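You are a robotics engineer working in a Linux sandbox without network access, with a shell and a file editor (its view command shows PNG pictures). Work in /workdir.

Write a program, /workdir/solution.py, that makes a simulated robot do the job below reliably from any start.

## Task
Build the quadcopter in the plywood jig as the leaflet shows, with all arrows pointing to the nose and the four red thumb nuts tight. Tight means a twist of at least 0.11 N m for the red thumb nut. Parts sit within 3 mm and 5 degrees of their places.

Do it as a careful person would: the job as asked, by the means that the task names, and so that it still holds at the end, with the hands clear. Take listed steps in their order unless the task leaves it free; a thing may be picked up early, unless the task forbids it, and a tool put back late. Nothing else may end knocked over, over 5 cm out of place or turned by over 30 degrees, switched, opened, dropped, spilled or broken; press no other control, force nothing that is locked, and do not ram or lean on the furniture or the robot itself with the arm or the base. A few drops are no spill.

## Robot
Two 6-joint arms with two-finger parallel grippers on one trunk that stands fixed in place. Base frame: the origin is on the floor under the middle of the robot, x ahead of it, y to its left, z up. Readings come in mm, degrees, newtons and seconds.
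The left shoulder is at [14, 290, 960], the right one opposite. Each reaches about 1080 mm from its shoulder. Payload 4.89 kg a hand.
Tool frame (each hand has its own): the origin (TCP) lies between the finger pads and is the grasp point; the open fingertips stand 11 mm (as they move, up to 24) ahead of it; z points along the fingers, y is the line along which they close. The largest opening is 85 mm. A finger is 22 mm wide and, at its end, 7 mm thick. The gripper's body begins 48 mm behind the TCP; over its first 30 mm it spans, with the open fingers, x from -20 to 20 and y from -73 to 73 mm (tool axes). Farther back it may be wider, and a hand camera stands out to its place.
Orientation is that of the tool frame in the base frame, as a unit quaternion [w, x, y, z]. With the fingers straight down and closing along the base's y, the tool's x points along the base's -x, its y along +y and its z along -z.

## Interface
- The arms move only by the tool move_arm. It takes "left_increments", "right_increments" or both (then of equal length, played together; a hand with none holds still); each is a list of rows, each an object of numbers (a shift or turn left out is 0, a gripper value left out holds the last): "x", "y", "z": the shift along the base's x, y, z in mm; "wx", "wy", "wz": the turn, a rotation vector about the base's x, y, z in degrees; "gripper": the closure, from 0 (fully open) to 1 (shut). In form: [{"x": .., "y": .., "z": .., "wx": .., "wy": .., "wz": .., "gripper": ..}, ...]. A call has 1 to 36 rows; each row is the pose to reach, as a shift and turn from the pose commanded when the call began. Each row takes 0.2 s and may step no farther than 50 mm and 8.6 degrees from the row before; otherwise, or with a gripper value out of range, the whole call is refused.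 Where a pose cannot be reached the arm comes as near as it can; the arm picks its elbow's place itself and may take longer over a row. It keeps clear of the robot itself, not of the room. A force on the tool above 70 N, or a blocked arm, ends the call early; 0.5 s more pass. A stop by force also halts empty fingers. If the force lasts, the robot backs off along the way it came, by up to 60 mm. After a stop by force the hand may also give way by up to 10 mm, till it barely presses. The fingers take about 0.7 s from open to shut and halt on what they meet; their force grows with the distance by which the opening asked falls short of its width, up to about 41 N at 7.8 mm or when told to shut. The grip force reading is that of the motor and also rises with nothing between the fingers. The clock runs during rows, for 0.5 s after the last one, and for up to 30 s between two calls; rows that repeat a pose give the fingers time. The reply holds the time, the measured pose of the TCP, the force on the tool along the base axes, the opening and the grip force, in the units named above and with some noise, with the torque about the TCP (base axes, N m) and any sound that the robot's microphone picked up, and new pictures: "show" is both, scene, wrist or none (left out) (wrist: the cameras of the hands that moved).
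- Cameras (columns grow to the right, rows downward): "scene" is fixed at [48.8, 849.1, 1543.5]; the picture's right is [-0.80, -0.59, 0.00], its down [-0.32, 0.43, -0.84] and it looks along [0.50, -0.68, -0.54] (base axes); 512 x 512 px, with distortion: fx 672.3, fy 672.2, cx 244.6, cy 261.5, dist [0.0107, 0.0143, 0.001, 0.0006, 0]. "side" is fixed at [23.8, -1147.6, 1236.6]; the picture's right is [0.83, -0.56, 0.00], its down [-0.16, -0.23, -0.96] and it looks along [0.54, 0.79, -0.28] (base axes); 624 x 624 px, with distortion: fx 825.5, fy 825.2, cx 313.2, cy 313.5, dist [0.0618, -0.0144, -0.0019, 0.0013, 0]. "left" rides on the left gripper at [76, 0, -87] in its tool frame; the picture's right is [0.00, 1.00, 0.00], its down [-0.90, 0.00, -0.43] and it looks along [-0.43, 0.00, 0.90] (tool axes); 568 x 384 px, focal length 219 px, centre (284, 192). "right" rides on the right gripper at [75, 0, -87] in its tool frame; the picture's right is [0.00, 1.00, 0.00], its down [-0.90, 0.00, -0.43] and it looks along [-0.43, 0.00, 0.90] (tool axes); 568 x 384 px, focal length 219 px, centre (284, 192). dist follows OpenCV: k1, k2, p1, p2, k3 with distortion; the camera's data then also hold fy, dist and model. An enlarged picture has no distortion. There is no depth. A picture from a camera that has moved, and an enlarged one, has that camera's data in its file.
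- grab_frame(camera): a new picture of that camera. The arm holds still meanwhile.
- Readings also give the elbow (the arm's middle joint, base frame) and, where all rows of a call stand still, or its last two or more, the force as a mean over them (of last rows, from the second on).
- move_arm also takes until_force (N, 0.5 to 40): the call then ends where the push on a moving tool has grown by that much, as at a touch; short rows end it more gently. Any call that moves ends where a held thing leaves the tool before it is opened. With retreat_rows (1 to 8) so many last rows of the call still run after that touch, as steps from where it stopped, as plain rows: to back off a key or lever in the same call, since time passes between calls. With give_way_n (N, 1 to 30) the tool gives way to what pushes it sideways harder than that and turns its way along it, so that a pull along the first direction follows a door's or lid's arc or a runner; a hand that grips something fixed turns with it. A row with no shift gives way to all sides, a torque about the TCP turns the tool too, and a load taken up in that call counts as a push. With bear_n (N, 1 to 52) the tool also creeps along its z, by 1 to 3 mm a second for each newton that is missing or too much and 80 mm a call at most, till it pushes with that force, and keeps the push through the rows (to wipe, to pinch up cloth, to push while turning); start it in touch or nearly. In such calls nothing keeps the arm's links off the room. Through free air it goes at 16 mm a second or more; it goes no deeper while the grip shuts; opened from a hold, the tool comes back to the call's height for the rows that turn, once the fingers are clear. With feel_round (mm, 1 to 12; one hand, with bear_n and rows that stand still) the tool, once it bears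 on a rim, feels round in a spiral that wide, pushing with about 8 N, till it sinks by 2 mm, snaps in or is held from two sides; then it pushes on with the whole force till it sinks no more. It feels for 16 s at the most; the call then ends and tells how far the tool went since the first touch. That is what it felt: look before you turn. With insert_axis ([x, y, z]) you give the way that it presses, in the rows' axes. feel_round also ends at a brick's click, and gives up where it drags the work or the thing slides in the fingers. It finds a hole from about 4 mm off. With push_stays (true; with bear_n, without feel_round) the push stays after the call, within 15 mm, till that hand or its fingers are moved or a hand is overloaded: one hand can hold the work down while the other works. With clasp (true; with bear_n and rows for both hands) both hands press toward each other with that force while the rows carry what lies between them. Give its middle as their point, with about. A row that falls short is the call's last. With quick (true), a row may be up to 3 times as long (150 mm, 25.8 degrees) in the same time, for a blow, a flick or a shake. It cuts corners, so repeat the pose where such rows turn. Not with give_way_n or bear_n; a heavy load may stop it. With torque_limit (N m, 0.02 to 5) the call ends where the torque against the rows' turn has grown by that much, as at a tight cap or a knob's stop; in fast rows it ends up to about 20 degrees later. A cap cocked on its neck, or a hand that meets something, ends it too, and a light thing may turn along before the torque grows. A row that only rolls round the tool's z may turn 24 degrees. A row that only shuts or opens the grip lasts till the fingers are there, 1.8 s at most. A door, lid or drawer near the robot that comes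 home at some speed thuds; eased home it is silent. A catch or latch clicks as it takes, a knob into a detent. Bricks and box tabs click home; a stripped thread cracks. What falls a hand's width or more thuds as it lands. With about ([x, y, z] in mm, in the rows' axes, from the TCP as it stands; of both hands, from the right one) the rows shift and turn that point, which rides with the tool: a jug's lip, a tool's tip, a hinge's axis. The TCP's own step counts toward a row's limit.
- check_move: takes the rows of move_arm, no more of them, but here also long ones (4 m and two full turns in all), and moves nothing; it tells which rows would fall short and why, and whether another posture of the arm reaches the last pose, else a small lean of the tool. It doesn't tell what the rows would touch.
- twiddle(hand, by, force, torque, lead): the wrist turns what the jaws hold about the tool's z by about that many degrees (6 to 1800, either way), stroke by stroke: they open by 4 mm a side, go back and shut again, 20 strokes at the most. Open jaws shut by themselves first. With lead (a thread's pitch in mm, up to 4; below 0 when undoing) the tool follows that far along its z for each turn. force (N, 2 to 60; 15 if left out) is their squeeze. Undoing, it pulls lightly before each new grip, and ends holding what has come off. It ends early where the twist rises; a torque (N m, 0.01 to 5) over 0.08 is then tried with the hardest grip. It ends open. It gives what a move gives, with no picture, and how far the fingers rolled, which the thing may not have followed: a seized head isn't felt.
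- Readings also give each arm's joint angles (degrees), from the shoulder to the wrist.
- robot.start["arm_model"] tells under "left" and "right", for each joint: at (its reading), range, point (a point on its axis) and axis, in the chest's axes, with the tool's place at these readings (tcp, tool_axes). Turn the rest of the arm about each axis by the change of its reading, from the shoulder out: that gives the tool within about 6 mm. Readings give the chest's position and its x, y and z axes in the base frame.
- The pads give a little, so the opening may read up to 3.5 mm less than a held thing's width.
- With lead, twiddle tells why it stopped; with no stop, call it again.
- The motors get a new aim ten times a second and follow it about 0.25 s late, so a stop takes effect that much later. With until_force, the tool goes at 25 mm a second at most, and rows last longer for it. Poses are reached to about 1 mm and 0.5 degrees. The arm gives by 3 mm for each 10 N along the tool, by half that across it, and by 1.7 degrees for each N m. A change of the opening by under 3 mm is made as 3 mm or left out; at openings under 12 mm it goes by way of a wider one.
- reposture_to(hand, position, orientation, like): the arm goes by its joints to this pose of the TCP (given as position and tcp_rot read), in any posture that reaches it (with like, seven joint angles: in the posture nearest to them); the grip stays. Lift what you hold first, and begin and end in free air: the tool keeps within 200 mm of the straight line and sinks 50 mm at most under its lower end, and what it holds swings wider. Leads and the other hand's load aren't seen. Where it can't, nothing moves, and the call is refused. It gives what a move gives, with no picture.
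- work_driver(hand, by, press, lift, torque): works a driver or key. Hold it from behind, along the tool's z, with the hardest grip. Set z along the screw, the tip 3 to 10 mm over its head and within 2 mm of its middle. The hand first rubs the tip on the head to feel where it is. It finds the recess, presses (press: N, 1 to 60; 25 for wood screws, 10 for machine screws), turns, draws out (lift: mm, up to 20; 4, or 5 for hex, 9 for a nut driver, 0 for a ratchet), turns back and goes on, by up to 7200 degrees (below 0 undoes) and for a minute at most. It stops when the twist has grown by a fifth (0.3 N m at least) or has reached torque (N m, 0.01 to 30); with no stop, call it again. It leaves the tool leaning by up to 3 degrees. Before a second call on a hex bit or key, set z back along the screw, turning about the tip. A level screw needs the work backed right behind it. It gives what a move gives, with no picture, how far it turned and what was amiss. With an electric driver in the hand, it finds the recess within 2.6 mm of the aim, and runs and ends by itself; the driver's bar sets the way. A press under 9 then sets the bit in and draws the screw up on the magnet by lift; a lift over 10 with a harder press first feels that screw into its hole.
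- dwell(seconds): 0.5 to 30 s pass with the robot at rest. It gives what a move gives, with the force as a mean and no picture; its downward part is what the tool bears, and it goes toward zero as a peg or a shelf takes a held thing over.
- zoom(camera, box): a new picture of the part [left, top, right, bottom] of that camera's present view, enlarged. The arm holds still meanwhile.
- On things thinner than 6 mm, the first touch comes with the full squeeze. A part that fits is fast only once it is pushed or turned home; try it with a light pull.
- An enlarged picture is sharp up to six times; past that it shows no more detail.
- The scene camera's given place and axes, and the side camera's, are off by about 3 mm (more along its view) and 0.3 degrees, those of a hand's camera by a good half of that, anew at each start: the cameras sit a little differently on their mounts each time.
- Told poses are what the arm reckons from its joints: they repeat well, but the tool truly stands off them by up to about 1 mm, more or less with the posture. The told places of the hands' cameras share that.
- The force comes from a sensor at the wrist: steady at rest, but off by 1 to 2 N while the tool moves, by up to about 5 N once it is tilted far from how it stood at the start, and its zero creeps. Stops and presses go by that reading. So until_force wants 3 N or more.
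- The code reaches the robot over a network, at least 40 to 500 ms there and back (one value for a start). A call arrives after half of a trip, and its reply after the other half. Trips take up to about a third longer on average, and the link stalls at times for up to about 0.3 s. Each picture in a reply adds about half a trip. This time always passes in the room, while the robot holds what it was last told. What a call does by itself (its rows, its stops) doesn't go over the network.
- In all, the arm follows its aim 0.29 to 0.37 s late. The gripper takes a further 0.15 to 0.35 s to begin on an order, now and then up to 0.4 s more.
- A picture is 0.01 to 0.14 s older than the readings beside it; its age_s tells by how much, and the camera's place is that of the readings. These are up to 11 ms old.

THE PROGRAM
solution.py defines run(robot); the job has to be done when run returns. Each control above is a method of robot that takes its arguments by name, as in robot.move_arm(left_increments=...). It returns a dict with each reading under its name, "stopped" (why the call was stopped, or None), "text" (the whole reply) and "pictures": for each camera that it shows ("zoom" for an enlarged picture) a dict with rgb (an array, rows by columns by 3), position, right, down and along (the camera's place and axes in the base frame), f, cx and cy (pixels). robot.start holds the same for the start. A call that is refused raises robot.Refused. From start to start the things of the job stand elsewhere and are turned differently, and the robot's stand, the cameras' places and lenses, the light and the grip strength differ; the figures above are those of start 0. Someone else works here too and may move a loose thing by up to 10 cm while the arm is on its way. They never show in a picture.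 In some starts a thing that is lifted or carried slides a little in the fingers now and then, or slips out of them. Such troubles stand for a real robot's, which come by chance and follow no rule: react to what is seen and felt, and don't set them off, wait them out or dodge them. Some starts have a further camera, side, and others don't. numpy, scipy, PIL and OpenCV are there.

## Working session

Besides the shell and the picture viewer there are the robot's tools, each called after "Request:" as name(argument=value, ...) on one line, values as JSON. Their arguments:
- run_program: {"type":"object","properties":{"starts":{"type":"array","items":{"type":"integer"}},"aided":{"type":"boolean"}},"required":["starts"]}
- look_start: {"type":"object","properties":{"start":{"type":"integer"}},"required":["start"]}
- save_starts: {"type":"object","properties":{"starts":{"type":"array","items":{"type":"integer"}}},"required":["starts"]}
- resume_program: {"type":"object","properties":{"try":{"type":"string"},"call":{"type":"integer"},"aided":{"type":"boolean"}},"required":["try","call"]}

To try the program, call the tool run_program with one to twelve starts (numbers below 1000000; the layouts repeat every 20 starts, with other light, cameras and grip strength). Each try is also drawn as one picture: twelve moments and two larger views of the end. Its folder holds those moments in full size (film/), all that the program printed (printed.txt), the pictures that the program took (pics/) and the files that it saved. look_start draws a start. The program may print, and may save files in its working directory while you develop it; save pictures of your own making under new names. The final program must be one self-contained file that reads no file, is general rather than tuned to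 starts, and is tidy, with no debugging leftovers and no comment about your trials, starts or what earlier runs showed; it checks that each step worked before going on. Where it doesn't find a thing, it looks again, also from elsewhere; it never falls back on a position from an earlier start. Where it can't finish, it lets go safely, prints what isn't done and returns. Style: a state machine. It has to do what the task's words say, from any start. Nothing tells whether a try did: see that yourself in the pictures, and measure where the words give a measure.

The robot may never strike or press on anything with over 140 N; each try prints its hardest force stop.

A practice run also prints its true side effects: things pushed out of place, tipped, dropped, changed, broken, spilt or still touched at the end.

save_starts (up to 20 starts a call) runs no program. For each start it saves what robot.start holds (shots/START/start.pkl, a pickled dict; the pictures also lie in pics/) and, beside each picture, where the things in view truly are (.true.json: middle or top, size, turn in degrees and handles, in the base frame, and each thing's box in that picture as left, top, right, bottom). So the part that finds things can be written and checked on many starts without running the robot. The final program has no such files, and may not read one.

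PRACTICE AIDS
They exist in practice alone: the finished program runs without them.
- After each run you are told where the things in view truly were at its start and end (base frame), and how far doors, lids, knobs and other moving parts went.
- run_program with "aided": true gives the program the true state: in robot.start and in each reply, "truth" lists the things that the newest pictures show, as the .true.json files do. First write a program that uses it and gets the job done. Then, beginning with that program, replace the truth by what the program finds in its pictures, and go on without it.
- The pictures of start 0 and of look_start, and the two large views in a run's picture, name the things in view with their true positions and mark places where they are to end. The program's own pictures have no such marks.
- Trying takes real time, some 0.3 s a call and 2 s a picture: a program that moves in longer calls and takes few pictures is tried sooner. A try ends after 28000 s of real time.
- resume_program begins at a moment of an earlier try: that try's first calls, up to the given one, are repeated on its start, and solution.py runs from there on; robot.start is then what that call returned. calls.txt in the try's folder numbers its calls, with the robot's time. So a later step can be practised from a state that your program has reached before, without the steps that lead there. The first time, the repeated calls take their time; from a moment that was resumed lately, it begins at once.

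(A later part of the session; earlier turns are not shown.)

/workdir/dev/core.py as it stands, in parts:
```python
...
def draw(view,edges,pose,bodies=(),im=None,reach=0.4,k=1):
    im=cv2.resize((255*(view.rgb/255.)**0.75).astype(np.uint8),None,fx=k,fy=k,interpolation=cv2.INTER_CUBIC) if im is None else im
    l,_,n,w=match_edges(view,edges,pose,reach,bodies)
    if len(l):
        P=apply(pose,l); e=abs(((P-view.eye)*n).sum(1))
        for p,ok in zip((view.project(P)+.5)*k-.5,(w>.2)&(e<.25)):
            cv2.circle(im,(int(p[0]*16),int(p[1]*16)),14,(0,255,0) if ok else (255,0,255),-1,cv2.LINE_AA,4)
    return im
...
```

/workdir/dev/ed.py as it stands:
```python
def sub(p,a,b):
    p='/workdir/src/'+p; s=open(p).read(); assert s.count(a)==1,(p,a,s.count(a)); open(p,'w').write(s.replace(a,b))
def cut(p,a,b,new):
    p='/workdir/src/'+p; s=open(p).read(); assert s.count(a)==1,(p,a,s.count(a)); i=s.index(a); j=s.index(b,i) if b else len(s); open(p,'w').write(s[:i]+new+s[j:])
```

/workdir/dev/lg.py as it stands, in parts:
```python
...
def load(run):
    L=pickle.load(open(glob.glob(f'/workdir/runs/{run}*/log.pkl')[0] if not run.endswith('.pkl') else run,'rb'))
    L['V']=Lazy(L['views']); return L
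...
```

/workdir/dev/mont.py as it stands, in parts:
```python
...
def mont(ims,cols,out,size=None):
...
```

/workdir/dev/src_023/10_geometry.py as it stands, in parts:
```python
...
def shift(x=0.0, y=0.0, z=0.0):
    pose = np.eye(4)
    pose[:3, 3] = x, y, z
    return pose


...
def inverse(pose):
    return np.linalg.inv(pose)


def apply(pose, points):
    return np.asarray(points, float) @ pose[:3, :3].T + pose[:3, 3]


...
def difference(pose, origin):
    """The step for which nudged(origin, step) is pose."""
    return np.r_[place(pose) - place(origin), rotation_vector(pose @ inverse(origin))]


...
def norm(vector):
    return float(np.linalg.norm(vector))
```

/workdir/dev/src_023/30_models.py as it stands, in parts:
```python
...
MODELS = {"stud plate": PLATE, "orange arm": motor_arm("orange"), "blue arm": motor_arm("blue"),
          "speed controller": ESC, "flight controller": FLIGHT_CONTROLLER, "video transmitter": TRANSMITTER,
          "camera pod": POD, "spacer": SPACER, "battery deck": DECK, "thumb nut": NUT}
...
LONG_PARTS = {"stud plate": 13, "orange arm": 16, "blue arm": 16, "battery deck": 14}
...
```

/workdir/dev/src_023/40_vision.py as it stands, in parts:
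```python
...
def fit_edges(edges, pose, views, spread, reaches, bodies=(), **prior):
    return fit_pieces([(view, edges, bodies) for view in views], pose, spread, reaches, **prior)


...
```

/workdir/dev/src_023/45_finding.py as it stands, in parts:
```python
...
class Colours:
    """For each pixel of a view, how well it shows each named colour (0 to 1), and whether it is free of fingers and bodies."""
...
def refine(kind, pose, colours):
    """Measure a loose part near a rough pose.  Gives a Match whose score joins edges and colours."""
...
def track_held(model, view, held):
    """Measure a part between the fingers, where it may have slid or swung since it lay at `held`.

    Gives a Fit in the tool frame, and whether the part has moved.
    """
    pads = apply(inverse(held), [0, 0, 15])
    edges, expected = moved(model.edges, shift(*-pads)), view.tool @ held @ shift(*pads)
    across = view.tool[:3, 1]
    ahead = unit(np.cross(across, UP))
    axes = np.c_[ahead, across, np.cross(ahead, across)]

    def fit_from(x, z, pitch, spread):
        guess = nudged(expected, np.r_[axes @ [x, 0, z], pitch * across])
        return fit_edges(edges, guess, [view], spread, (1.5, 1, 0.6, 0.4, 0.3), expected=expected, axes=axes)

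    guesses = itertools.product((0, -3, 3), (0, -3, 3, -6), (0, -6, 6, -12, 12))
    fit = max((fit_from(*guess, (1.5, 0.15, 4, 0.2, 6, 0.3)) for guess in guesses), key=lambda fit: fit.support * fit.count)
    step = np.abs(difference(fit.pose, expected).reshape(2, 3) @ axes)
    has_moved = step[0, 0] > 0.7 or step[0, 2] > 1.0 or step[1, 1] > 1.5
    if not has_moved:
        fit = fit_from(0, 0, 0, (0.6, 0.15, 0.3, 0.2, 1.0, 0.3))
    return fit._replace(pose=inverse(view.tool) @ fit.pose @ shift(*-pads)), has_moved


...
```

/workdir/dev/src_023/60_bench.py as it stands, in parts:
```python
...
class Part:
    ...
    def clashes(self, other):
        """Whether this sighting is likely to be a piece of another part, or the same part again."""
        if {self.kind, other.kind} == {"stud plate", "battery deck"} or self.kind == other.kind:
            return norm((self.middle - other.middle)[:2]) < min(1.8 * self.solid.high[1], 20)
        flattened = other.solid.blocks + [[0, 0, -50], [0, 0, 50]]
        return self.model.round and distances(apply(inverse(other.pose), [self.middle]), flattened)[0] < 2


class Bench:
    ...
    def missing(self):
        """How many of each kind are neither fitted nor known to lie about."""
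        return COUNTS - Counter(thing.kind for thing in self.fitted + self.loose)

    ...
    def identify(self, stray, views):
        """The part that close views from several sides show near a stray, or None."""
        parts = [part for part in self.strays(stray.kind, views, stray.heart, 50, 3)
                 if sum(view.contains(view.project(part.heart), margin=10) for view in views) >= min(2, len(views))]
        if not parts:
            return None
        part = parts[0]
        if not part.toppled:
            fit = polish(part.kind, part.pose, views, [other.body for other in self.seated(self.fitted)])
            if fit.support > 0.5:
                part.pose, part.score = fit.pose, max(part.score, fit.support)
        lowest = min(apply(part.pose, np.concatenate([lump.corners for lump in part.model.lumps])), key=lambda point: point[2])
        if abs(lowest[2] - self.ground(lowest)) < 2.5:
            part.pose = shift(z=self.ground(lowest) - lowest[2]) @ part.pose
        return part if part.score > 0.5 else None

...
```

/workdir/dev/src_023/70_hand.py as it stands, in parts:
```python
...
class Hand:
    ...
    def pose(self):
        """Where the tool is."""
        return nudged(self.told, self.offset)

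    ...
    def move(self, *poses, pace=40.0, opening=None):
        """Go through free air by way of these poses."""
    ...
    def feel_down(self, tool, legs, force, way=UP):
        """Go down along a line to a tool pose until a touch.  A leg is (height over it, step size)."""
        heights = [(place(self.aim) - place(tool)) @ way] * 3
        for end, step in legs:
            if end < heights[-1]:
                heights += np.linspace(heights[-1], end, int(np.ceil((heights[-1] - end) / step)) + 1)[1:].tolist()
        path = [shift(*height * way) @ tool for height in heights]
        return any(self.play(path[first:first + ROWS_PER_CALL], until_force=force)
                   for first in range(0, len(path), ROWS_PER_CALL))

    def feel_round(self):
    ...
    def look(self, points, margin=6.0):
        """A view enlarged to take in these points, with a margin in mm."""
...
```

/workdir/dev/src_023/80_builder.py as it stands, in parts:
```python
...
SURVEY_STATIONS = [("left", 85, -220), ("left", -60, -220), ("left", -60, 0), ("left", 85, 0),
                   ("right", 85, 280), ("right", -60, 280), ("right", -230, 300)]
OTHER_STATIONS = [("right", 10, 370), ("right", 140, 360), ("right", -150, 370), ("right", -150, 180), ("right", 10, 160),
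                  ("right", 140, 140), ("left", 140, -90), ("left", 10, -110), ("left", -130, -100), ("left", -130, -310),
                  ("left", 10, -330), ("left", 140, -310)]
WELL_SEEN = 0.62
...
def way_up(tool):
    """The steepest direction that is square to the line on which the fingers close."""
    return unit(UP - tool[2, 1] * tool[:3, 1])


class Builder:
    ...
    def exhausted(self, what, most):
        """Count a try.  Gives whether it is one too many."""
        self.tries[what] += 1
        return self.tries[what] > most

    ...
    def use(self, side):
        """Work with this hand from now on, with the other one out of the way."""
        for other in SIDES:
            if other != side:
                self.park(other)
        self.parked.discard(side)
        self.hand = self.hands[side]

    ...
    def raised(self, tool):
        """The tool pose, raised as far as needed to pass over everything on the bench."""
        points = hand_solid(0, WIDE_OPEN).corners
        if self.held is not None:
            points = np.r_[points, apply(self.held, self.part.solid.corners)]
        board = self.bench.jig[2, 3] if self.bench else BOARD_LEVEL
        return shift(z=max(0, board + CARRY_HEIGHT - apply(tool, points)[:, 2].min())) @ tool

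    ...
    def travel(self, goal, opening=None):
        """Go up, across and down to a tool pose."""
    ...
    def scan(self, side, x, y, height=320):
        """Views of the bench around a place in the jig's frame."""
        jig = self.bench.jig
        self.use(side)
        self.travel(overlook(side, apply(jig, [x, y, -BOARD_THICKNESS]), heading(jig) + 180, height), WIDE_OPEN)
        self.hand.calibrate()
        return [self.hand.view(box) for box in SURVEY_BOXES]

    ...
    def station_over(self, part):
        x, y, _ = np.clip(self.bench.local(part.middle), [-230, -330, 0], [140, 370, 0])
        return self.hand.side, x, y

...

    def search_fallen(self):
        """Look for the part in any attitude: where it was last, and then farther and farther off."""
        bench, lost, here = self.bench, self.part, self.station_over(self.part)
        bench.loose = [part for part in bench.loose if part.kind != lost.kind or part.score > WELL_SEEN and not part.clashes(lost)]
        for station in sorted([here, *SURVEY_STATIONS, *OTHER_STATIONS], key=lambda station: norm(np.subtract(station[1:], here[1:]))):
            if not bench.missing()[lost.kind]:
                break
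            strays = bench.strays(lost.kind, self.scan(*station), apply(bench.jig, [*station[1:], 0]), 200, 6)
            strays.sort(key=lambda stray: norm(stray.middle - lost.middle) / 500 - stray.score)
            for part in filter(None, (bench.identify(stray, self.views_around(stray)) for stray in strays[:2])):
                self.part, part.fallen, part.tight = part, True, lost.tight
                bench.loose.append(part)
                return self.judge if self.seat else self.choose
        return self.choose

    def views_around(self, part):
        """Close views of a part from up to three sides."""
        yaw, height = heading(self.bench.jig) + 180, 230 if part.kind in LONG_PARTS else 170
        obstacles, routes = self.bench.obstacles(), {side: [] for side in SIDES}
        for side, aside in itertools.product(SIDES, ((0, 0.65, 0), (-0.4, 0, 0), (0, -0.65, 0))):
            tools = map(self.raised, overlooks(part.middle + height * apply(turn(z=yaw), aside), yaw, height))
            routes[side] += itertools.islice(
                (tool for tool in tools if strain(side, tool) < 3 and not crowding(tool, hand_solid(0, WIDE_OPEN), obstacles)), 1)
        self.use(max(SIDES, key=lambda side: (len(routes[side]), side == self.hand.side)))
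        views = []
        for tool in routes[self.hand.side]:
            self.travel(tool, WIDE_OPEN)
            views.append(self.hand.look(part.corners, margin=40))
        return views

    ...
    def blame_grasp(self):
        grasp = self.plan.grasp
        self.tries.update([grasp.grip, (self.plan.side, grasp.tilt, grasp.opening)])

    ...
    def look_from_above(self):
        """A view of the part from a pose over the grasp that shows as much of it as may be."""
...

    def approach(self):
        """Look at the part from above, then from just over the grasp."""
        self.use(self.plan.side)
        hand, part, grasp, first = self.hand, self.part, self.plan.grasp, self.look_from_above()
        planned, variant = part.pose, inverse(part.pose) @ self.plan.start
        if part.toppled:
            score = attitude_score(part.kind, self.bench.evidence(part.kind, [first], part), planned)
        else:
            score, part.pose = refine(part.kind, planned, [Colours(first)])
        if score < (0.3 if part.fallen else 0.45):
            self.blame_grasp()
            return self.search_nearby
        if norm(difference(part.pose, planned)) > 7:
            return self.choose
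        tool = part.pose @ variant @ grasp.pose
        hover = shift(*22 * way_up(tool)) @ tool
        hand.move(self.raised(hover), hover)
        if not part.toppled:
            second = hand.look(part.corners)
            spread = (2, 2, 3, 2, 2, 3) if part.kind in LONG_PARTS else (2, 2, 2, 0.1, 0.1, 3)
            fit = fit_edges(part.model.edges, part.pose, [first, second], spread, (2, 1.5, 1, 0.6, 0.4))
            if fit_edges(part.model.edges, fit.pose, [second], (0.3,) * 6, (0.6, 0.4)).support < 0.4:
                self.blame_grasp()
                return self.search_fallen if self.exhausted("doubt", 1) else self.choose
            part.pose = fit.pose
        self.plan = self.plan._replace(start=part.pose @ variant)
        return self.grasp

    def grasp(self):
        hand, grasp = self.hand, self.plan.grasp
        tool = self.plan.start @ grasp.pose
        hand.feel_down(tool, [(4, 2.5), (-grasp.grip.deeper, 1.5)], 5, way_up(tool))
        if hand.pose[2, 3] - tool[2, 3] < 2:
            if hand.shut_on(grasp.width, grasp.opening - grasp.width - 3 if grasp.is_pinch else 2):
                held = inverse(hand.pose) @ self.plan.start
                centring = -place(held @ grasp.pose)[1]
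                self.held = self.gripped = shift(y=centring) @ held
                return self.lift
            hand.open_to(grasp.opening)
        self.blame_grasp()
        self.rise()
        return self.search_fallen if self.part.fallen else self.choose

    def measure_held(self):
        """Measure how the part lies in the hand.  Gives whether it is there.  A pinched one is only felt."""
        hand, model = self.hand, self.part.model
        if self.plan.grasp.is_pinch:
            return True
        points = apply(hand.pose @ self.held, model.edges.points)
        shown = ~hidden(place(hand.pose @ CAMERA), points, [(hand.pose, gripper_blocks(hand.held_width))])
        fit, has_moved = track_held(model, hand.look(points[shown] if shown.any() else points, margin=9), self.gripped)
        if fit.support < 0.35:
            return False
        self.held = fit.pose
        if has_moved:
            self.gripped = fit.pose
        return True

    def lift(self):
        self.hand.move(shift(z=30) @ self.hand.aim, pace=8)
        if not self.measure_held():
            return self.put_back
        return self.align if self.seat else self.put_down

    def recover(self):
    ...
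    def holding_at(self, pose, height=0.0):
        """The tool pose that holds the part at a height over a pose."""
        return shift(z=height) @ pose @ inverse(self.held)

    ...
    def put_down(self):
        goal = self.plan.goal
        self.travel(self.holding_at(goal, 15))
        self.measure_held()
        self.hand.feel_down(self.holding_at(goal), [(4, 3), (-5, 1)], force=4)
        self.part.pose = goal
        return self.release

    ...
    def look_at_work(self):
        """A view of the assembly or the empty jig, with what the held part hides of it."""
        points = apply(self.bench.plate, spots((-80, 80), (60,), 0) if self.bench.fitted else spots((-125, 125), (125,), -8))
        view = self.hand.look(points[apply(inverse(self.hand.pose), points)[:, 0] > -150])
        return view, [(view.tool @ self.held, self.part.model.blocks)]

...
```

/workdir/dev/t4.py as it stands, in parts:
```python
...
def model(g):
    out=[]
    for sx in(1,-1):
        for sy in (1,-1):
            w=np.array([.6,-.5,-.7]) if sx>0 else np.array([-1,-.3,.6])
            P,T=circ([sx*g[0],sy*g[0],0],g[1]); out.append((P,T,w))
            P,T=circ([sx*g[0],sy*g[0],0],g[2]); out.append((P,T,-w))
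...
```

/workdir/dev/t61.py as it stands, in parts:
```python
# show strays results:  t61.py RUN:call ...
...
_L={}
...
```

```bash
cd /workdir/dev; python - <<'E'
from ed import *
f='45_finding.py'
sub(f,'''    guesses = itertools.product((0, -3, 3), (0, -3, 3, -6), (0, -6, 6, -12, 12))
    fit = max((fit_from(*guess, (1.5, 0.15, 4, 0.2, 6, 0.3)) for guess in guesses), key=lambda fit: fit.support * fit.count)
''','''    for guesses in (((0, -3, 3), (0, -3, 3, -6), (0, -6, 6, -12, 12)), (range(-6, 7, 3), range(-9, 4, 2), range(-24, 25, 3))):
        fit = max((fit_from(*guess, (1.5, 0.15, 4, 0.2, 6, 0.3)) for guess in itertools.product(*guesses)),
                  key=lambda fit: fit.support * fit.count)
        if fit.support > 0.55:
            break
''')
E
cat > t79.py <<'E'
from t61 import *
L=load('023_start46'); ims=[]
for n in (15,18,19):
    f=L['fits'][n]; v=L['V'][f['pieces'][0][0]]; held=inverse(v.tool)@f['start']; t=time.time()
    fit,mv=track_held(MODELS[f['kind']],v,held); p=shift(*apply(inverse(held),[0,0,15]))
    print(n,fit.support,difference(fit.pose@p,held@p),time.time()-t); ims.append(draw(v,MODELS[f['kind']].edges,v.tool@fit.pose))
mont(ims,3,'/workdir/v/a.png')
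for n,TT in L['truth']:
    if 58<=n<=71: print(n,[(t['centre'],t['tilt']) for t in TT if t['name']=='orange motor arm' and t['centre'][2]>775])
E
python t79.py
```

```text
15 0.2714285714285714 [-1.54  0.01 -4.4   0.   13.56  0.03] 6.411079168319702
18 0.46808510638297873 [-0.84 -0.    0.09 -0.   21.35 -0.01] 6.361137390136719
19 0.8461538461538461 [-3.26  0.02  3.74  0.01  8.6   0.06] 0.5123984813690186
58 [([923.0, 316.0, 801.0], 0)]
59 [([923.0, 316.0, 801.0], 0)]
60 [([789.0, 284.0, 824.0], 56)]
61 [([717.0, 269.0, 824.0], 56)]
62 [([717.0, 269.0, 824.0], 56)]
63 [([717.0, 269.0, 824.0], 56)]
64 [([719.0, 270.0, 813.0], 38)]
65 [([719.0, 270.0, 813.0], 38)]
66 [([719.0, 270.0, 813.0], 38)]
67 [([867.0, 294.0, 830.0], 40)]
68 [([919.0, 312.0, 779.0], 7)]
69 [([919.0, 312.0, 779.0], 7)]
70 []
71 []
```

View /workdir/v/a.png

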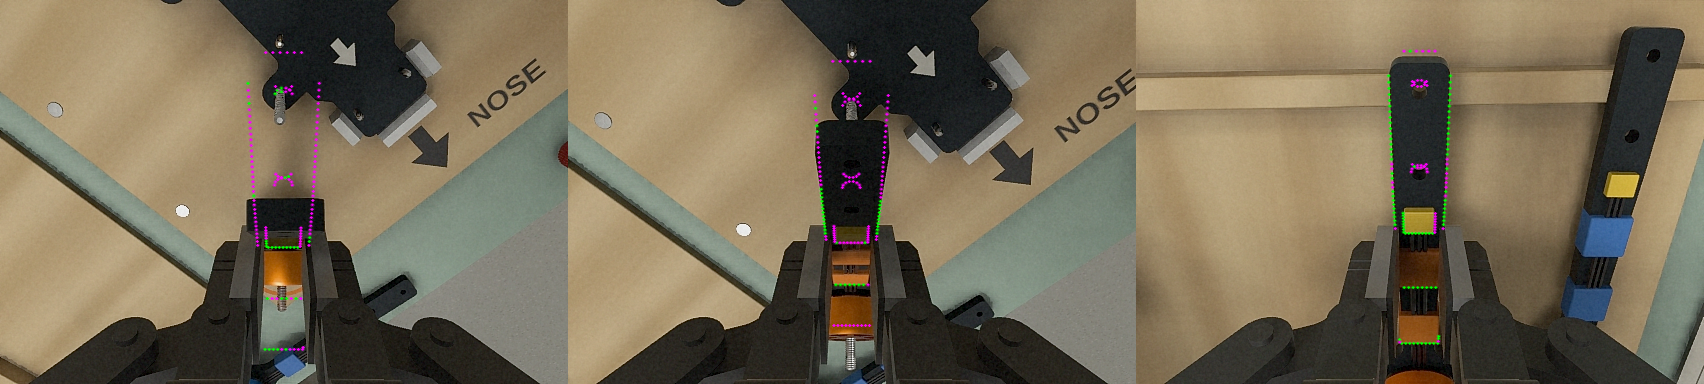

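```bash
cd /workdir/dev; cp src_023/45_finding.py ../src/45_finding.py; python - <<'E'
from ed import *
f='80_builder.py'
sub(f,'''        if fit.support < 0.35:
            return False
        self.held = fit.pose''','''        if fit.support < 0.45:
            return False
        self.held = fit.pose''')
sub(f,'''        self.measure_held()
        sights = [self.look_at_work()]
''','''        if not self.measure_held():
            return self.put_back
        sights = [self.look_at_work()]
''')
sub(f,'''        self.travel(self.holding_at(goal, 15))
        self.measure_held()
        self.hand.feel_down(self.holding_at(goal), [(4, 3), (-5, 1)], force=4)
''','''        self.travel(self.raised(self.holding_at(goal)))
        self.measure_held()
        self.hand.feel_down(self.holding_at(goal), [(4, 4), (-5, 1)], force=4)
''')
cut(f,"    def search_fallen(self):","    def views_around(",'''    def search_fallen(self):
        """Look for the part in any attitude.  A faint sighting has to be just where it was, or the best one near there."""
        bench, lost, found = self.bench, self.part, []
        bench.loose = [part for part in bench.loose if part.kind != lost.kind or part.score > WELL_SEEN and not part.clashes(lost)]
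        for part in self.sightings(lost) if bench.missing()[lost.kind] else ():
            distance = norm(part.middle - lost.middle)
            if part.score > 0.5 or distance < 15:
                found = [part]
                break
            found += [part] if distance < 130 else []
        if not found:
            return self.choose
        self.part = max(found, key=lambda part: part.score)
        self.part.fallen, self.part.tight = True, lost.tight
        bench.loose.append(self.part)
        return self.judge if self.seat else self.choose

    def sightings(self, lost):
        """What may be a lost part, each seen from close by: where it was last, and then farther and farther off."""
        bench, here = self.bench, self.station_over(lost)
        for station in sorted([here, *SURVEY_STATIONS, *OTHER_STATIONS], key=lambda station: norm(np.subtract(station[1:], here[1:]))):
            strays = bench.strays(lost.kind, self.scan(*station), apply(bench.jig, [*station[1:], 0]), 200, 6)
            strays.sort(key=lambda stray: norm(stray.middle - lost.middle) / 500 - stray.score)
            yield from filter(None, (bench.identify(stray, self.views_around(stray)) for stray in strays[:2]))

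''')
cut(f,"    def approach(self):","    def grasp(self):",'''    def approach(self):
        """Look at the part from above, then from just over the grasp.  A toppled one has just been measured."""
        self.use(self.plan.side)
        hand, part, grasp = self.hand, self.part, self.plan.grasp
        if part.toppled:
            self.hover_over(self.plan.start @ grasp.pose)
            return self.grasp
        planned, variant, first = part.pose, inverse(part.pose) @ self.plan.start, self.look_from_above()
        score, part.pose = refine(part.kind, planned, [Colours(first)])
        if score < (0.3 if part.fallen else 0.45):
            self.blame_grasp()
            return self.search_nearby
        if norm(difference(part.pose, planned)) > 7:
            return self.choose
        self.hover_over(part.pose @ variant @ grasp.pose)
        second = hand.look(part.corners)
        spread = (2, 2, 3, 2, 2, 3) if part.kind in LONG_PARTS else (2, 2, 2, 0.1, 0.1, 3)
        fit = fit_edges(part.model.edges, part.pose, [first, second], spread, (2, 1.5, 1, 0.6, 0.4))
        if fit_edges(part.model.edges, fit.pose, [second], (0.3,) * 6, (0.6, 0.4)).support < 0.4:
            self.blame_grasp()
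            return self.search_fallen if self.exhausted("doubt", 1) else self.choose
        part.pose, self.plan = fit.pose, self.plan._replace(start=fit.pose @ variant)
        return self.grasp

    def hover_over(self, tool):
        self.travel(shift(*22 * way_up(tool)) @ tool, self.plan.grasp.opening)

''')
f='60_bench.py'
sub(f,"return part if part.score > 0.5 else None","return part if part.score > 0.33 else None")
f='70_hand.py'
sub(f,'''        path = [shift(*height * way) @ tool for height in heights]
''','''        path = [shift(*height * way) @ tool for height in heights]
        if norm(difference(path[0], self.aim)) > 5:
            self.move(path[0], pace=10)
''')
E
grep -n "def travel" -A 14 ../src/80_builder.py
```

```text
94:    def travel(self, goal, opening=None):
95-        """Go up, across and down to a tool pose."""
96-        hand, pace = self.hand, 40 if self.held is None else 22
97-        start, end = self.raised(hand.aim), self.raised(goal)
98-        far = norm(difference(end, start)[:2]) > 120 or norm(difference(end, start)[3:]) > 20
99-        route = [start, self.forward(start), self.forward(end), end] if far else [start, end]
100-        across = [self.raised(pose) for a, b in zip(route, route[1:]) if norm(difference(a, b)) > 1
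101-                  for pose in line(hand.side, a, b, 0.8 * pace)]
102-        if norm(difference(start, hand.aim)) > 3 and opening is not None:
103-            hand.move(start)
104-        hand.move(start, *across, goal, pace=pace, opening=opening)
105-
106-    def rise(self):
107-        self.hand.move(self.raised(shift(z=10) @ self.hand.aim), pace=12)
108-
```

```bash
cd /workdir; ls; ls dev | head -120; wc -l src/*.py
```

```text
dev
pics
runs
shots
solution.py
src
start0
truth_list.py
v
b
b_old
cal1.npy
cal2.pkl
cal8.pkl
colours.pkl
core.py
dbg.sh
det.pkl
e1.py
e2.py
e3.py
e4.py
ed.py
epi.py
exp_collect.py
exp_drop.py
exp_recover.py
exp_torque.py
footer.py
geo.py
gripX.pkl
jigs.pkl
lg.py
mk.sh
mont.py
mounts.pkl
mv.py
pieces.py
plan.py
poses.pkl
reg.py
round.pkl
show.sh
src_019
src_020
src_021
src_022
src_023
st.py
sum.sh
t1.py
t10.py
t11.py
t12.py
t13.py
t14.py
t15.py
t16.py
t17.py
t18.py
t19.py
t2.py
t20.py
t21.py
t22.py
t23.py
t24.py
t25.py
t26.py
t27.py
t28.py
t29.py
t3.py
t30.py
t31.py
t32.py
t33.py
t34.py
t35.py
t36.py
t37.py
t38.py
t39.py
t4.py
t40.py
t41.py
t42.py
t43.py
t44.py
t45.py
t46.py
t47.py
t48.py
t49.py
t5.py
t50.py
t51.py
t52.py
t53.py
t54.py
t55.py
t56.py
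t57.py
t58.py
t59.py
t6.py
t60.py
t61.py
t62.py
t63.py
t64.py
t65.py
t66.py
t67.py
t68.py
t69.py
t7.py
t70.py
t71.py
t72.py
t73.py
t74.py
t75.py
t76.py
t77.py
t78.py
t79.py
t8.py
t9.py
    85 src/10_geometry.py
   132 src/20_shapes.py
   233 src/30_models.py
   138 src/40_vision.py
   188 src/45_finding.py
   162 src/47_fallen.py
   132 src/50_room.py
   148 src/55_planning.py
   293 src/60_bench.py
   144 src/70_hand.py
   478 src/80_builder.py
  2133 total
```

```bash
cd /workdir; cat src/80_builder.py
```

```text
# ---------------------------------------------------------------- the state machine

PARKED = {"left": shift(400, 470, 1080) @ FINGERS_DOWN, "right": shift(380, -440, 1080) @ FINGERS_DOWN}
# Where to look for the jig, in the base frame.
JIG_STATIONS = [("left", 780, 100), ("left", 640, 300), ("right", 780, -200), ("left", 600, 0), ("right", 600, -300)]
# Where to look for parts, in the jig's frame: at first, and for what did not show from there.
SURVEY_STATIONS = [("left", 85, -220), ("left", -60, -220), ("left", -60, 0), ("left", 85, 0),
                   ("right", 85, 280), ("right", -60, 280), ("right", -230, 300)]
OTHER_STATIONS = [("right", 10, 370), ("right", 140, 360), ("right", -150, 370), ("right", -150, 180), ("right", 10, 160),
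                  ("right", 140, 140), ("left", 140, -90), ("left", 10, -110), ("left", -130, -100), ("left", -130, -310),
                  ("left", 10, -330), ("left", 140, -310)]

WELL_SEEN = 0.62
SEAT_TOLERANCE = 2.2
NUT_PERCH = 4.5  # how far above its seat a nut meets the thread
THREAD_PITCH, TIGHT_TORQUE, FINAL_TORQUE = 0.7, 0.125, 0.2


def overlooks(target, yaw, height, least_slant=0):
    """Tool poses whose camera sees a target from a height, ever less steeply."""
    return [level_pose(*target, yaw) @ turn(y=-slant) @ shift(-45, 0, height / np.cos(np.radians(slant)))
            @ FINGERS_DOWN @ shift(*-place(CAMERA)) for slant in range(least_slant, 50, 5)]


def overlook(side, *view):
    """The steepest of these poses that the arm's reach allows."""
    tools = overlooks(*view)
    return next((tool for tool in tools if strain(side, tool) < 2), tools[-1])


def way_up(tool):
    """The steepest direction that is square to the line on which the fingers close."""
    return unit(UP - tool[2, 1] * tool[:3, 1])


class Builder:
    """Each state is a method that gives the next state."""

    def __init__(self, robot):
        self.robot = robot
        self.hands = {side: Hand(robot, side) for side in SIDES}
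        self.hand, self.parked = self.hands["left"], set()
        self.bench = self.part = self.seat = self.plan = None
        self.held = None  # the held part's pose in the tool frame, as last measured
        self.gripped = None  # the same when it was taken, or after it last slid
        self.tries = Counter()  # since the last part was fitted
        self.trouble = None

    def run(self):
        state = self.find_jig
        while state:
            try:
                state = state()
            except Dropped:
                state = self.recover
            except (Halted, self.robot.Refused):
                state = self.report if self.exhausted("halt", 10) else self.back_off

    def exhausted(self, what, most):
        """Count a try.  Gives whether it is one too many."""
        self.tries[what] += 1
        return self.tries[what] > most

    # ------------------------------------------------------------ getting about

    def use(self, side):
        """Work with this hand from now on, with the other one out of the way."""
        for other in SIDES:
            if other != side:
                self.park(other)
        self.parked.discard(side)
        self.hand = self.hands[side]

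    def park(self, side):
        if side not in self.parked:
            self.hand = self.hands[side]
            self.travel(PARKED[side])
            self.parked.add(side)

    def raised(self, tool):
        """The tool pose, raised as far as needed to pass over everything on the bench."""
        points = hand_solid(0, WIDE_OPEN).corners
        if self.held is not None:
            points = np.r_[points, apply(self.held, self.part.solid.corners)]
        board = self.bench.jig[2, 3] if self.bench else BOARD_LEVEL
        return shift(z=max(0, board + CARRY_HEIGHT - apply(tool, points)[:, 2].min())) @ tool

    def forward(self, tool):
        """The tool pose, drawn as far from the leaflet as needed to turn freely."""
        if not self.bench:
            return tool
        return shift(*max(0, -30 - self.bench.local(place(tool))[0]) * self.bench.jig[:3, 0]) @ tool

    def travel(self, goal, opening=None):
        """Go up, across and down to a tool pose."""
        hand, pace = self.hand, 40 if self.held is None else 22
        start, end = self.raised(hand.aim), self.raised(goal)
        far = norm(difference(end, start)[:2]) > 120 or norm(difference(end, start)[3:]) > 20
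        route = [start, self.forward(start), self.forward(end), end] if far else [start, end]
        across = [self.raised(pose) for a, b in zip(route, route[1:]) if norm(difference(a, b)) > 1
                  for pose in line(hand.side, a, b, 0.8 * pace)]
        if norm(difference(start, hand.aim)) > 3 and opening is not None:
            hand.move(start)
        hand.move(start, *across, goal, pace=pace, opening=opening)

    def rise(self):
        self.hand.move(self.raised(shift(z=10) @ self.hand.aim), pace=12)

    def back_off(self):
        """A move was cut short.  Try it once more, and then another way."""
        self.rise()
        if self.trouble or self.tries["halt"] > 6:
            return self.give_up("the arm is blocked")
        if self.held is not None:
            return self.put_back if self.tries["halt"] % 2 == 0 else self.align if self.seat else self.put_down
        if self.plan:
            self.blame_grasp()
        return self.choose if self.bench else self.find_jig

    # ------------------------------------------------------------ finding the work

    def find_jig(self):
        for side, x, y in JIG_STATIONS:
            self.use(side)
            self.travel(overlook(side, (x, y, BOARD_LEVEL), 0, 350, 15), WIDE_OPEN)
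            self.hand.calibrate()
            views = [self.hand.view(box) for box in SURVEY_BOXES]
            for match in search(JIG, list(map(Colours, views)), (x - 170, y - 300), (x + 200, y + 300), BOARD_LEVEL, 2):
                fit = fit_edges(JIG.edges, match.pose, views, (8, 8, 8, 0.05, 0.05, 4), (8, 5, 3, 2, 1, 0.6))
                if match.score > 0.55 and fit.support > 0.4 and fit.count > 100:
                    self.bench = Bench(fit.pose)
                    return self.survey
        return self.give_up("the jig was not found")

    def scan(self, side, x, y, height=320):
        """Views of the bench around a place in the jig's frame."""
        jig = self.bench.jig
        self.use(side)
        self.travel(overlook(side, apply(jig, [x, y, -BOARD_THICKNESS]), heading(jig) + 180, height), WIDE_OPEN)
        self.hand.calibrate()
        return [self.hand.view(box) for box in SURVEY_BOXES]

    def survey(self):
        bench = self.bench
        scans = [self.scan(*station) for station in SURVEY_STATIONS]
        bench.measure_surroundings([view for views in scans for view in views])
        bench.take_stock([part for views in scans for part in bench.sight(MODELS, views)], [])
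        return self.choose

    def look_for(self, kind, stations, height):
        """Take stock from one station after another.  Gives whether all parts of this kind are known well."""
        bench = self.bench
        for station in stations:
            views = self.scan(*station, height)
            bench.take_stock(bench.sight({seat.kind for seat in bench.empty_seats()}, views), views)
            if not bench.missing()[kind] and all(part.score > WELL_SEEN for part in bench.loose if part.kind == kind):
                return True
        return False

    def station_over(self, part):
        x, y, _ = np.clip(self.bench.local(part.middle), [-230, -330, 0], [140, 370, 0])
        return self.hand.side, x, y

    def search_nearby(self):
        """The part is not where it was thought to be: it may have been moved."""
        if self.part.fallen or self.exhausted("nearby", 1):
            return self.search_fallen
        self.bench.loose.remove(self.part)
        return self.choose if self.look_for(self.part.kind, [self.station_over(self.part)], 320) else self.search_fallen

    def search_again(self):
        """No part of the present step is known, or none can be taken."""
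        kind = self.bench.next_seats()[0].kind
        if self.exhausted("search", 4):
            return self.give_up(f"the {kind} was not found" if self.bench.missing()[kind] else f"the {kind} cannot be taken")
        for part in self.bench.loose:
            part.score = min(part.score, 0.5) if part.kind == kind else part.score
        if self.tries["search"] == 3:
            self.part, self.seat = Part(kind, self.bench.jig), None
            return self.search_fallen
        stations, height = (OTHER_STATIONS, 250) if self.tries["search"] == 2 else (SURVEY_STATIONS, 320)
        self.look_for(kind, sorted(stations, key=lambda station: station[0] != self.hand.side), height)
        return self.choose

    def search_fallen(self):
        """Look for the part in any attitude.  A faint sighting has to be just where it was, or the best one near there."""
        bench, lost, found = self.bench, self.part, []
        bench.loose = [part for part in bench.loose if part.kind != lost.kind or part.score > WELL_SEEN and not part.clashes(lost)]
        for part in self.sightings(lost) if bench.missing()[lost.kind] else ():
            distance = norm(part.middle - lost.middle)
            if part.score > 0.5 or distance < 15:
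                found = [part]
                break
            found += [part] if distance < 130 else []
        if not found:
            return self.choose
        self.part = max(found, key=lambda part: part.score)
        self.part.fallen, self.part.tight = True, lost.tight
        bench.loose.append(self.part)
        return self.judge if self.seat else self.choose

    def sightings(self, lost):
        """What may be a lost part, each seen from close by: where it was last, and then farther and farther off."""
        bench, here = self.bench, self.station_over(lost)
        for station in sorted([here, *SURVEY_STATIONS, *OTHER_STATIONS], key=lambda station: norm(np.subtract(station[1:], here[1:]))):
            strays = bench.strays(lost.kind, self.scan(*station), apply(bench.jig, [*station[1:], 0]), 200, 6)
            strays.sort(key=lambda stray: norm(stray.middle - lost.middle) / 500 - stray.score)
            yield from filter(None, (bench.identify(stray, self.views_around(stray)) for stray in strays[:2]))

    def views_around(self, part):
        """Close views of a part from up to three sides."""
        yaw, height = heading(self.bench.jig) + 180, 230 if part.kind in LONG_PARTS else 170
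        obstacles, routes = self.bench.obstacles(), {side: [] for side in SIDES}
        for side, aside in itertools.product(SIDES, ((0, 0.65, 0), (-0.4, 0, 0), (0, -0.65, 0))):
            tools = map(self.raised, overlooks(part.middle + height * apply(turn(z=yaw), aside), yaw, height))
            routes[side] += itertools.islice(
                (tool for tool in tools if strain(side, tool) < 3 and not crowding(tool, hand_solid(0, WIDE_OPEN), obstacles)), 1)
        self.use(max(SIDES, key=lambda side: (len(routes[side]), side == self.hand.side)))
        views = []
        for tool in routes[self.hand.side]:
            self.travel(tool, WIDE_OPEN)
            views.append(self.hand.look(part.corners, margin=40))
        return views

    # ------------------------------------------------------------ picking up

    def prejudice(self, side, grasp):
        """A cost for changing hands, and for a grasp that has failed."""
        return 1.0 * (side != self.hand.side) + 3 * self.tries[grasp.grip] + 2 * self.tries[side, grasp.tilt, grasp.opening]

    def blame_grasp(self):
        grasp = self.plan.grasp
        self.tries.update([grasp.grip, (self.plan.side, grasp.tilt, grasp.opening)])

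    def choose(self):
        seats = self.bench.next_seats()
        if not seats:
            return self.finish
        if self.exhausted("choice", 16):
            return self.give_up(f"the {seats[0].kind} could not be fitted")
        move = self.bench.next_move(self.prejudice)
        if not move:
            return self.search_again
        self.part, self.seat, self.plan = move
        return self.approach

    def look_from_above(self):
        """A view of the part from a pose over the grasp that shows as much of it as may be."""
        hand, part, grasp = self.hand, self.part, self.plan.grasp
        obstacles, solid = self.bench.obstacles(), hand_solid(grasp.opening, grasp.opening)
        above = self.raised(self.plan.start @ grasp.pose)
        aside = [shift(*up * UP - way * unit(above[:3, 0] * [1, 1, 0])) @ above for up in (0, 60) for way in (60, 30, 0)]
        aside = [pose for pose in aside if strain(hand.side, pose) < 6 and not crowding(pose, solid, obstacles)]
        points = apply(part.pose, part.model.edges.points)
        self.travel(max(aside + [above], key=lambda pose: min(share_in_view(pose, points), 0.8)), grasp.opening)
        return hand.look(part.corners, margin=25)

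    def approach(self):
        """Look at the part from above, then from just over the grasp.  A toppled one has just been measured."""
        self.use(self.plan.side)
        hand, part, grasp = self.hand, self.part, self.plan.grasp
        if part.toppled:
            self.hover_over(self.plan.start @ grasp.pose)
            return self.grasp
        planned, variant, first = part.pose, inverse(part.pose) @ self.plan.start, self.look_from_above()
        score, part.pose = refine(part.kind, planned, [Colours(first)])
        if score < (0.3 if part.fallen else 0.45):
            self.blame_grasp()
            return self.search_nearby
        if norm(difference(part.pose, planned)) > 7:
            return self.choose
        self.hover_over(part.pose @ variant @ grasp.pose)
        second = hand.look(part.corners)
        spread = (2, 2, 3, 2, 2, 3) if part.kind in LONG_PARTS else (2, 2, 2, 0.1, 0.1, 3)
        fit = fit_edges(part.model.edges, part.pose, [first, second], spread, (2, 1.5, 1, 0.6, 0.4))
        if fit_edges(part.model.edges, fit.pose, [second], (0.3,) * 6, (0.6, 0.4)).support < 0.4:
            self.blame_grasp()
            return self.search_fallen if self.exhausted("doubt", 1) else self.choose
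        part.pose, self.plan = fit.pose, self.plan._replace(start=fit.pose @ variant)
        return self.grasp

    def hover_over(self, tool):
        self.travel(shift(*22 * way_up(tool)) @ tool, self.plan.grasp.opening)

    def grasp(self):
        hand, grasp = self.hand, self.plan.grasp
        tool = self.plan.start @ grasp.pose
        hand.feel_down(tool, [(4, 2.5), (-grasp.grip.deeper, 1.5)], 5, way_up(tool))
        if hand.pose[2, 3] - tool[2, 3] < 2:
            if hand.shut_on(grasp.width, grasp.opening - grasp.width - 3 if grasp.is_pinch else 2):
                held = inverse(hand.pose) @ self.plan.start
                centring = -place(held @ grasp.pose)[1]
                self.held = self.gripped = shift(y=centring) @ held
                return self.lift
            hand.open_to(grasp.opening)
        self.blame_grasp()
        self.rise()
        return self.search_fallen if self.part.fallen else self.choose

    def measure_held(self):
        """Measure how the part lies in the hand.  Gives whether it is there.  A pinched one is only felt."""
        hand, model = self.hand, self.part.model
        if self.plan.grasp.is_pinch:
            return True
        points = apply(hand.pose @ self.held, model.edges.points)
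        shown = ~hidden(place(hand.pose @ CAMERA), points, [(hand.pose, gripper_blocks(hand.held_width))])
        fit, has_moved = track_held(model, hand.look(points[shown] if shown.any() else points, margin=9), self.gripped)
        if fit.support < 0.45:
            return False
        self.held = fit.pose
        if has_moved:
            self.gripped = fit.pose
        return True

    def lift(self):
        self.hand.move(shift(z=30) @ self.hand.aim, pace=8)
        if not self.measure_held():
            return self.put_back
        return self.align if self.seat else self.put_down

    def recover(self):
        """The part has slipped out: it may have gone down its guides, or it lies below the hand."""
        self.part.pose = self.hand.pose @ self.held
        self.held, self.hand.held_width = None, 0.0
        if self.trouble:
            return self.finish
        over_seat = self.seat and norm(difference(self.part.pose, self.goal())[:2]) < 5
        return self.release if over_seat else self.search_fallen

    # ------------------------------------------------------------ putting down

    def holding_at(self, pose, height=0.0):
        """The tool pose that holds the part at a height over a pose."""
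        return shift(z=height) @ pose @ inverse(self.held)

    def put_back(self):
        """Return the part to where it was taken, to take it anew."""
        self.blame_grasp()
        self.plan = self.plan._replace(goal=self.plan.start)
        self.seat = None
        return self.put_down

    def put_down(self):
        goal = self.plan.goal
        self.travel(self.raised(self.holding_at(goal)))
        self.measure_held()
        self.hand.feel_down(self.holding_at(goal), [(4, 4), (-5, 1)], force=4)
        self.part.pose = goal
        return self.release

    def release(self):
        self.held, grasp = None, self.plan.grasp
        self.hand.open_to(grasp.opening if grasp.is_pinch else min(grasp.opening, grasp.width + 9))
        self.rise()
        if self.trouble:
            return self.finish
        return self.check if self.seat else self.search_fallen if grasp.is_pinch else self.choose

    # ------------------------------------------------------------ fitting

    def goal(self):
        """The seat's pose as last measured, in the variant that was planned."""
        return min(variants(self.seat.kind, self.bench.plate @ self.seat.pose),
                   key=lambda pose: norm(difference(pose, self.plan.goal)))

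    def short(self):
        """How far the held part is above its seat."""
        return (self.hand.pose @ self.held)[2, 3] - self.goal()[2, 3]

    def look_at_work(self):
        """A view of the assembly or the empty jig, with what the held part hides of it."""
        points = apply(self.bench.plate, spots((-80, 80), (60,), 0) if self.bench.fitted else spots((-125, 125), (125,), -8))
        view = self.hand.look(points[apply(inverse(self.hand.pose), points)[:, 0] > -150])
        return view, [(view.tool @ self.held, self.part.model.blocks)]

    def align(self):
        """Measure the work from two heights over the seat, and the part in the hand."""
        rise = self.seat.rise
        self.travel(self.raised(self.holding_at(self.goal(), rise + 25)))
        if not self.measure_held():
            return self.put_back
        sights = [self.look_at_work()]
        self.bench.measure_work(sights)
        self.hand.move(self.holding_at(self.goal(), rise + 7), pace=12)
        self.bench.measure_work(sights + [self.look_at_work()])
        return self.insert if self.measure_held() else self.put_back

    def lower(self, pose, force):
        """Lower the held part to a pose until a touch.  Gives whether it has come home."""
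        self.hand.feel_down(self.holding_at(pose), [(self.seat.rise - 3, 1), (4, 3), (-6, 1)], force)
        return self.short() < (NUT_PERCH + 1.7 if self.seat.kind == "thumb nut" else SEAT_TOLERANCE)

    def insert(self):
        """Lower the part onto its guides: gently, then firmly, and in a later try feeling round for them."""
        hand, rise = self.hand, self.seat.rise
        home = self.lower(self.goal(), 5) or self.lower(self.goal(), 8)
        if not home and self.measure_held() and self.tries["insert"] and self.short() > rise / 2:
            hand.feel_round()
            felt = difference(hand.pose @ self.held, self.goal())
            home = norm(felt[:2]) < 3 and self.lower(shift(*felt[:2]) @ self.goal(), 8)
        if self.seat.kind == "thumb nut" and home:
            return self.tighten
        if home or self.short() < rise / 2 and self.seat.kind != "thumb nut":
            return self.release
        hand.move(self.holding_at(self.goal(), rise + 7), pace=5)
        if self.exhausted("insert", 2):
            del self.tries["insert"]
            return self.put_back
        return self.align

    def tighten(self):
        """Run the nut down its stud, from a grip square to the stud, until the wrist feels the torque."""
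        hand, grasp = self.hand, self.plan.grasp
        square = self.held is not None and norm(difference(self.held, inverse(grasp.pose))) < 2
        height = np.clip(self.part.pose[2, 3] - self.goal()[2, 3] if self.held is None else self.short(), 3, 6)
        self.held = None
        for call in range(5):
            if call or not square:
                hand.open_to(grasp.width + 9)
                hand.move(shift(z=max(height, 1)) @ self.goal() @ grasp.pose, pace=5)
            reply = hand.twiddle(by=1800, force=20, torque=TIGHT_TORQUE, lead=THREAD_PITCH)
            height -= THREAD_PITCH * float(reply["fingers rolled"]) / 360
            if "torque asked" in (reply["stopped"] or ""):
                hand.twiddle(by=120, force=20, torque=FINAL_TORQUE, lead=THREAD_PITCH)
                self.part.tight = True
                break
        return self.release

    def check(self):
        """Look for the part on its guides."""
        bench, part, goal = self.bench, self.part, self.goal()
        view = self.hand.look(apply(goal, part.solid.corners), margin=30)
        bench.measure_work([(view, [(goal, part.model.blocks)])])
        fit = measure_on_guides(part.model, view, self.goal(), self.seat.rise, [other.body for other in bench.seated(bench.fitted)])
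        part.pose = fit.pose
        return self.judge if fit.support > 0.35 else self.search_fallen

    def judge(self):
        """Count the part as fitted if it lies in its seat, and a nut if it is tight there."""
        bench, part, goal = self.bench, self.part, self.goal()
        offset = (part.corners - apply(goal, part.solid.corners)).mean(0)
        angle = min(norm(difference(pose, goal)[3:]) for pose in variants(part.kind, part.pose))
        if norm(offset[:2]) > 3 or angle > 12:
            part.tight = False
        elif part.kind == "thumb nut" and offset[2] < self.seat.rise and (offset[2] > 2.8 or not part.tight):
            if self.exhausted("tighten", 3):
                return self.give_up("a thumb nut does not go tight")
            self.use(self.plan.side)
            self.travel(self.raised(goal @ self.plan.grasp.pose))
            return self.tighten
        elif offset[2] <= 2.8:
            bench.loose.remove(part)
            bench.fitted.append(self.seat)
            self.tries.clear()
        return self.choose

    # ------------------------------------------------------------ ending

    def give_up(self, trouble):
        self.trouble = self.trouble or trouble
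        return self.finish if self.held is None else self.put_back

    def finish(self):
        for side in (self.hand.side, *SIDES):
            self.park(side)
        return self.report

    def report(self):
        left = Counter(seat.kind for seat in (self.bench.empty_seats() if self.bench else SEATS))
        if left:
            print(f"Stopped because {self.trouble or 'the arm is blocked'}.  Not fitted:",
                  ", ".join(f"{count} x {kind}" for kind, count in left.items()))
        else:
            print("The quadcopter is built and its four thumb nuts are tight.")


def run(robot):
    Builder(robot).run()
```

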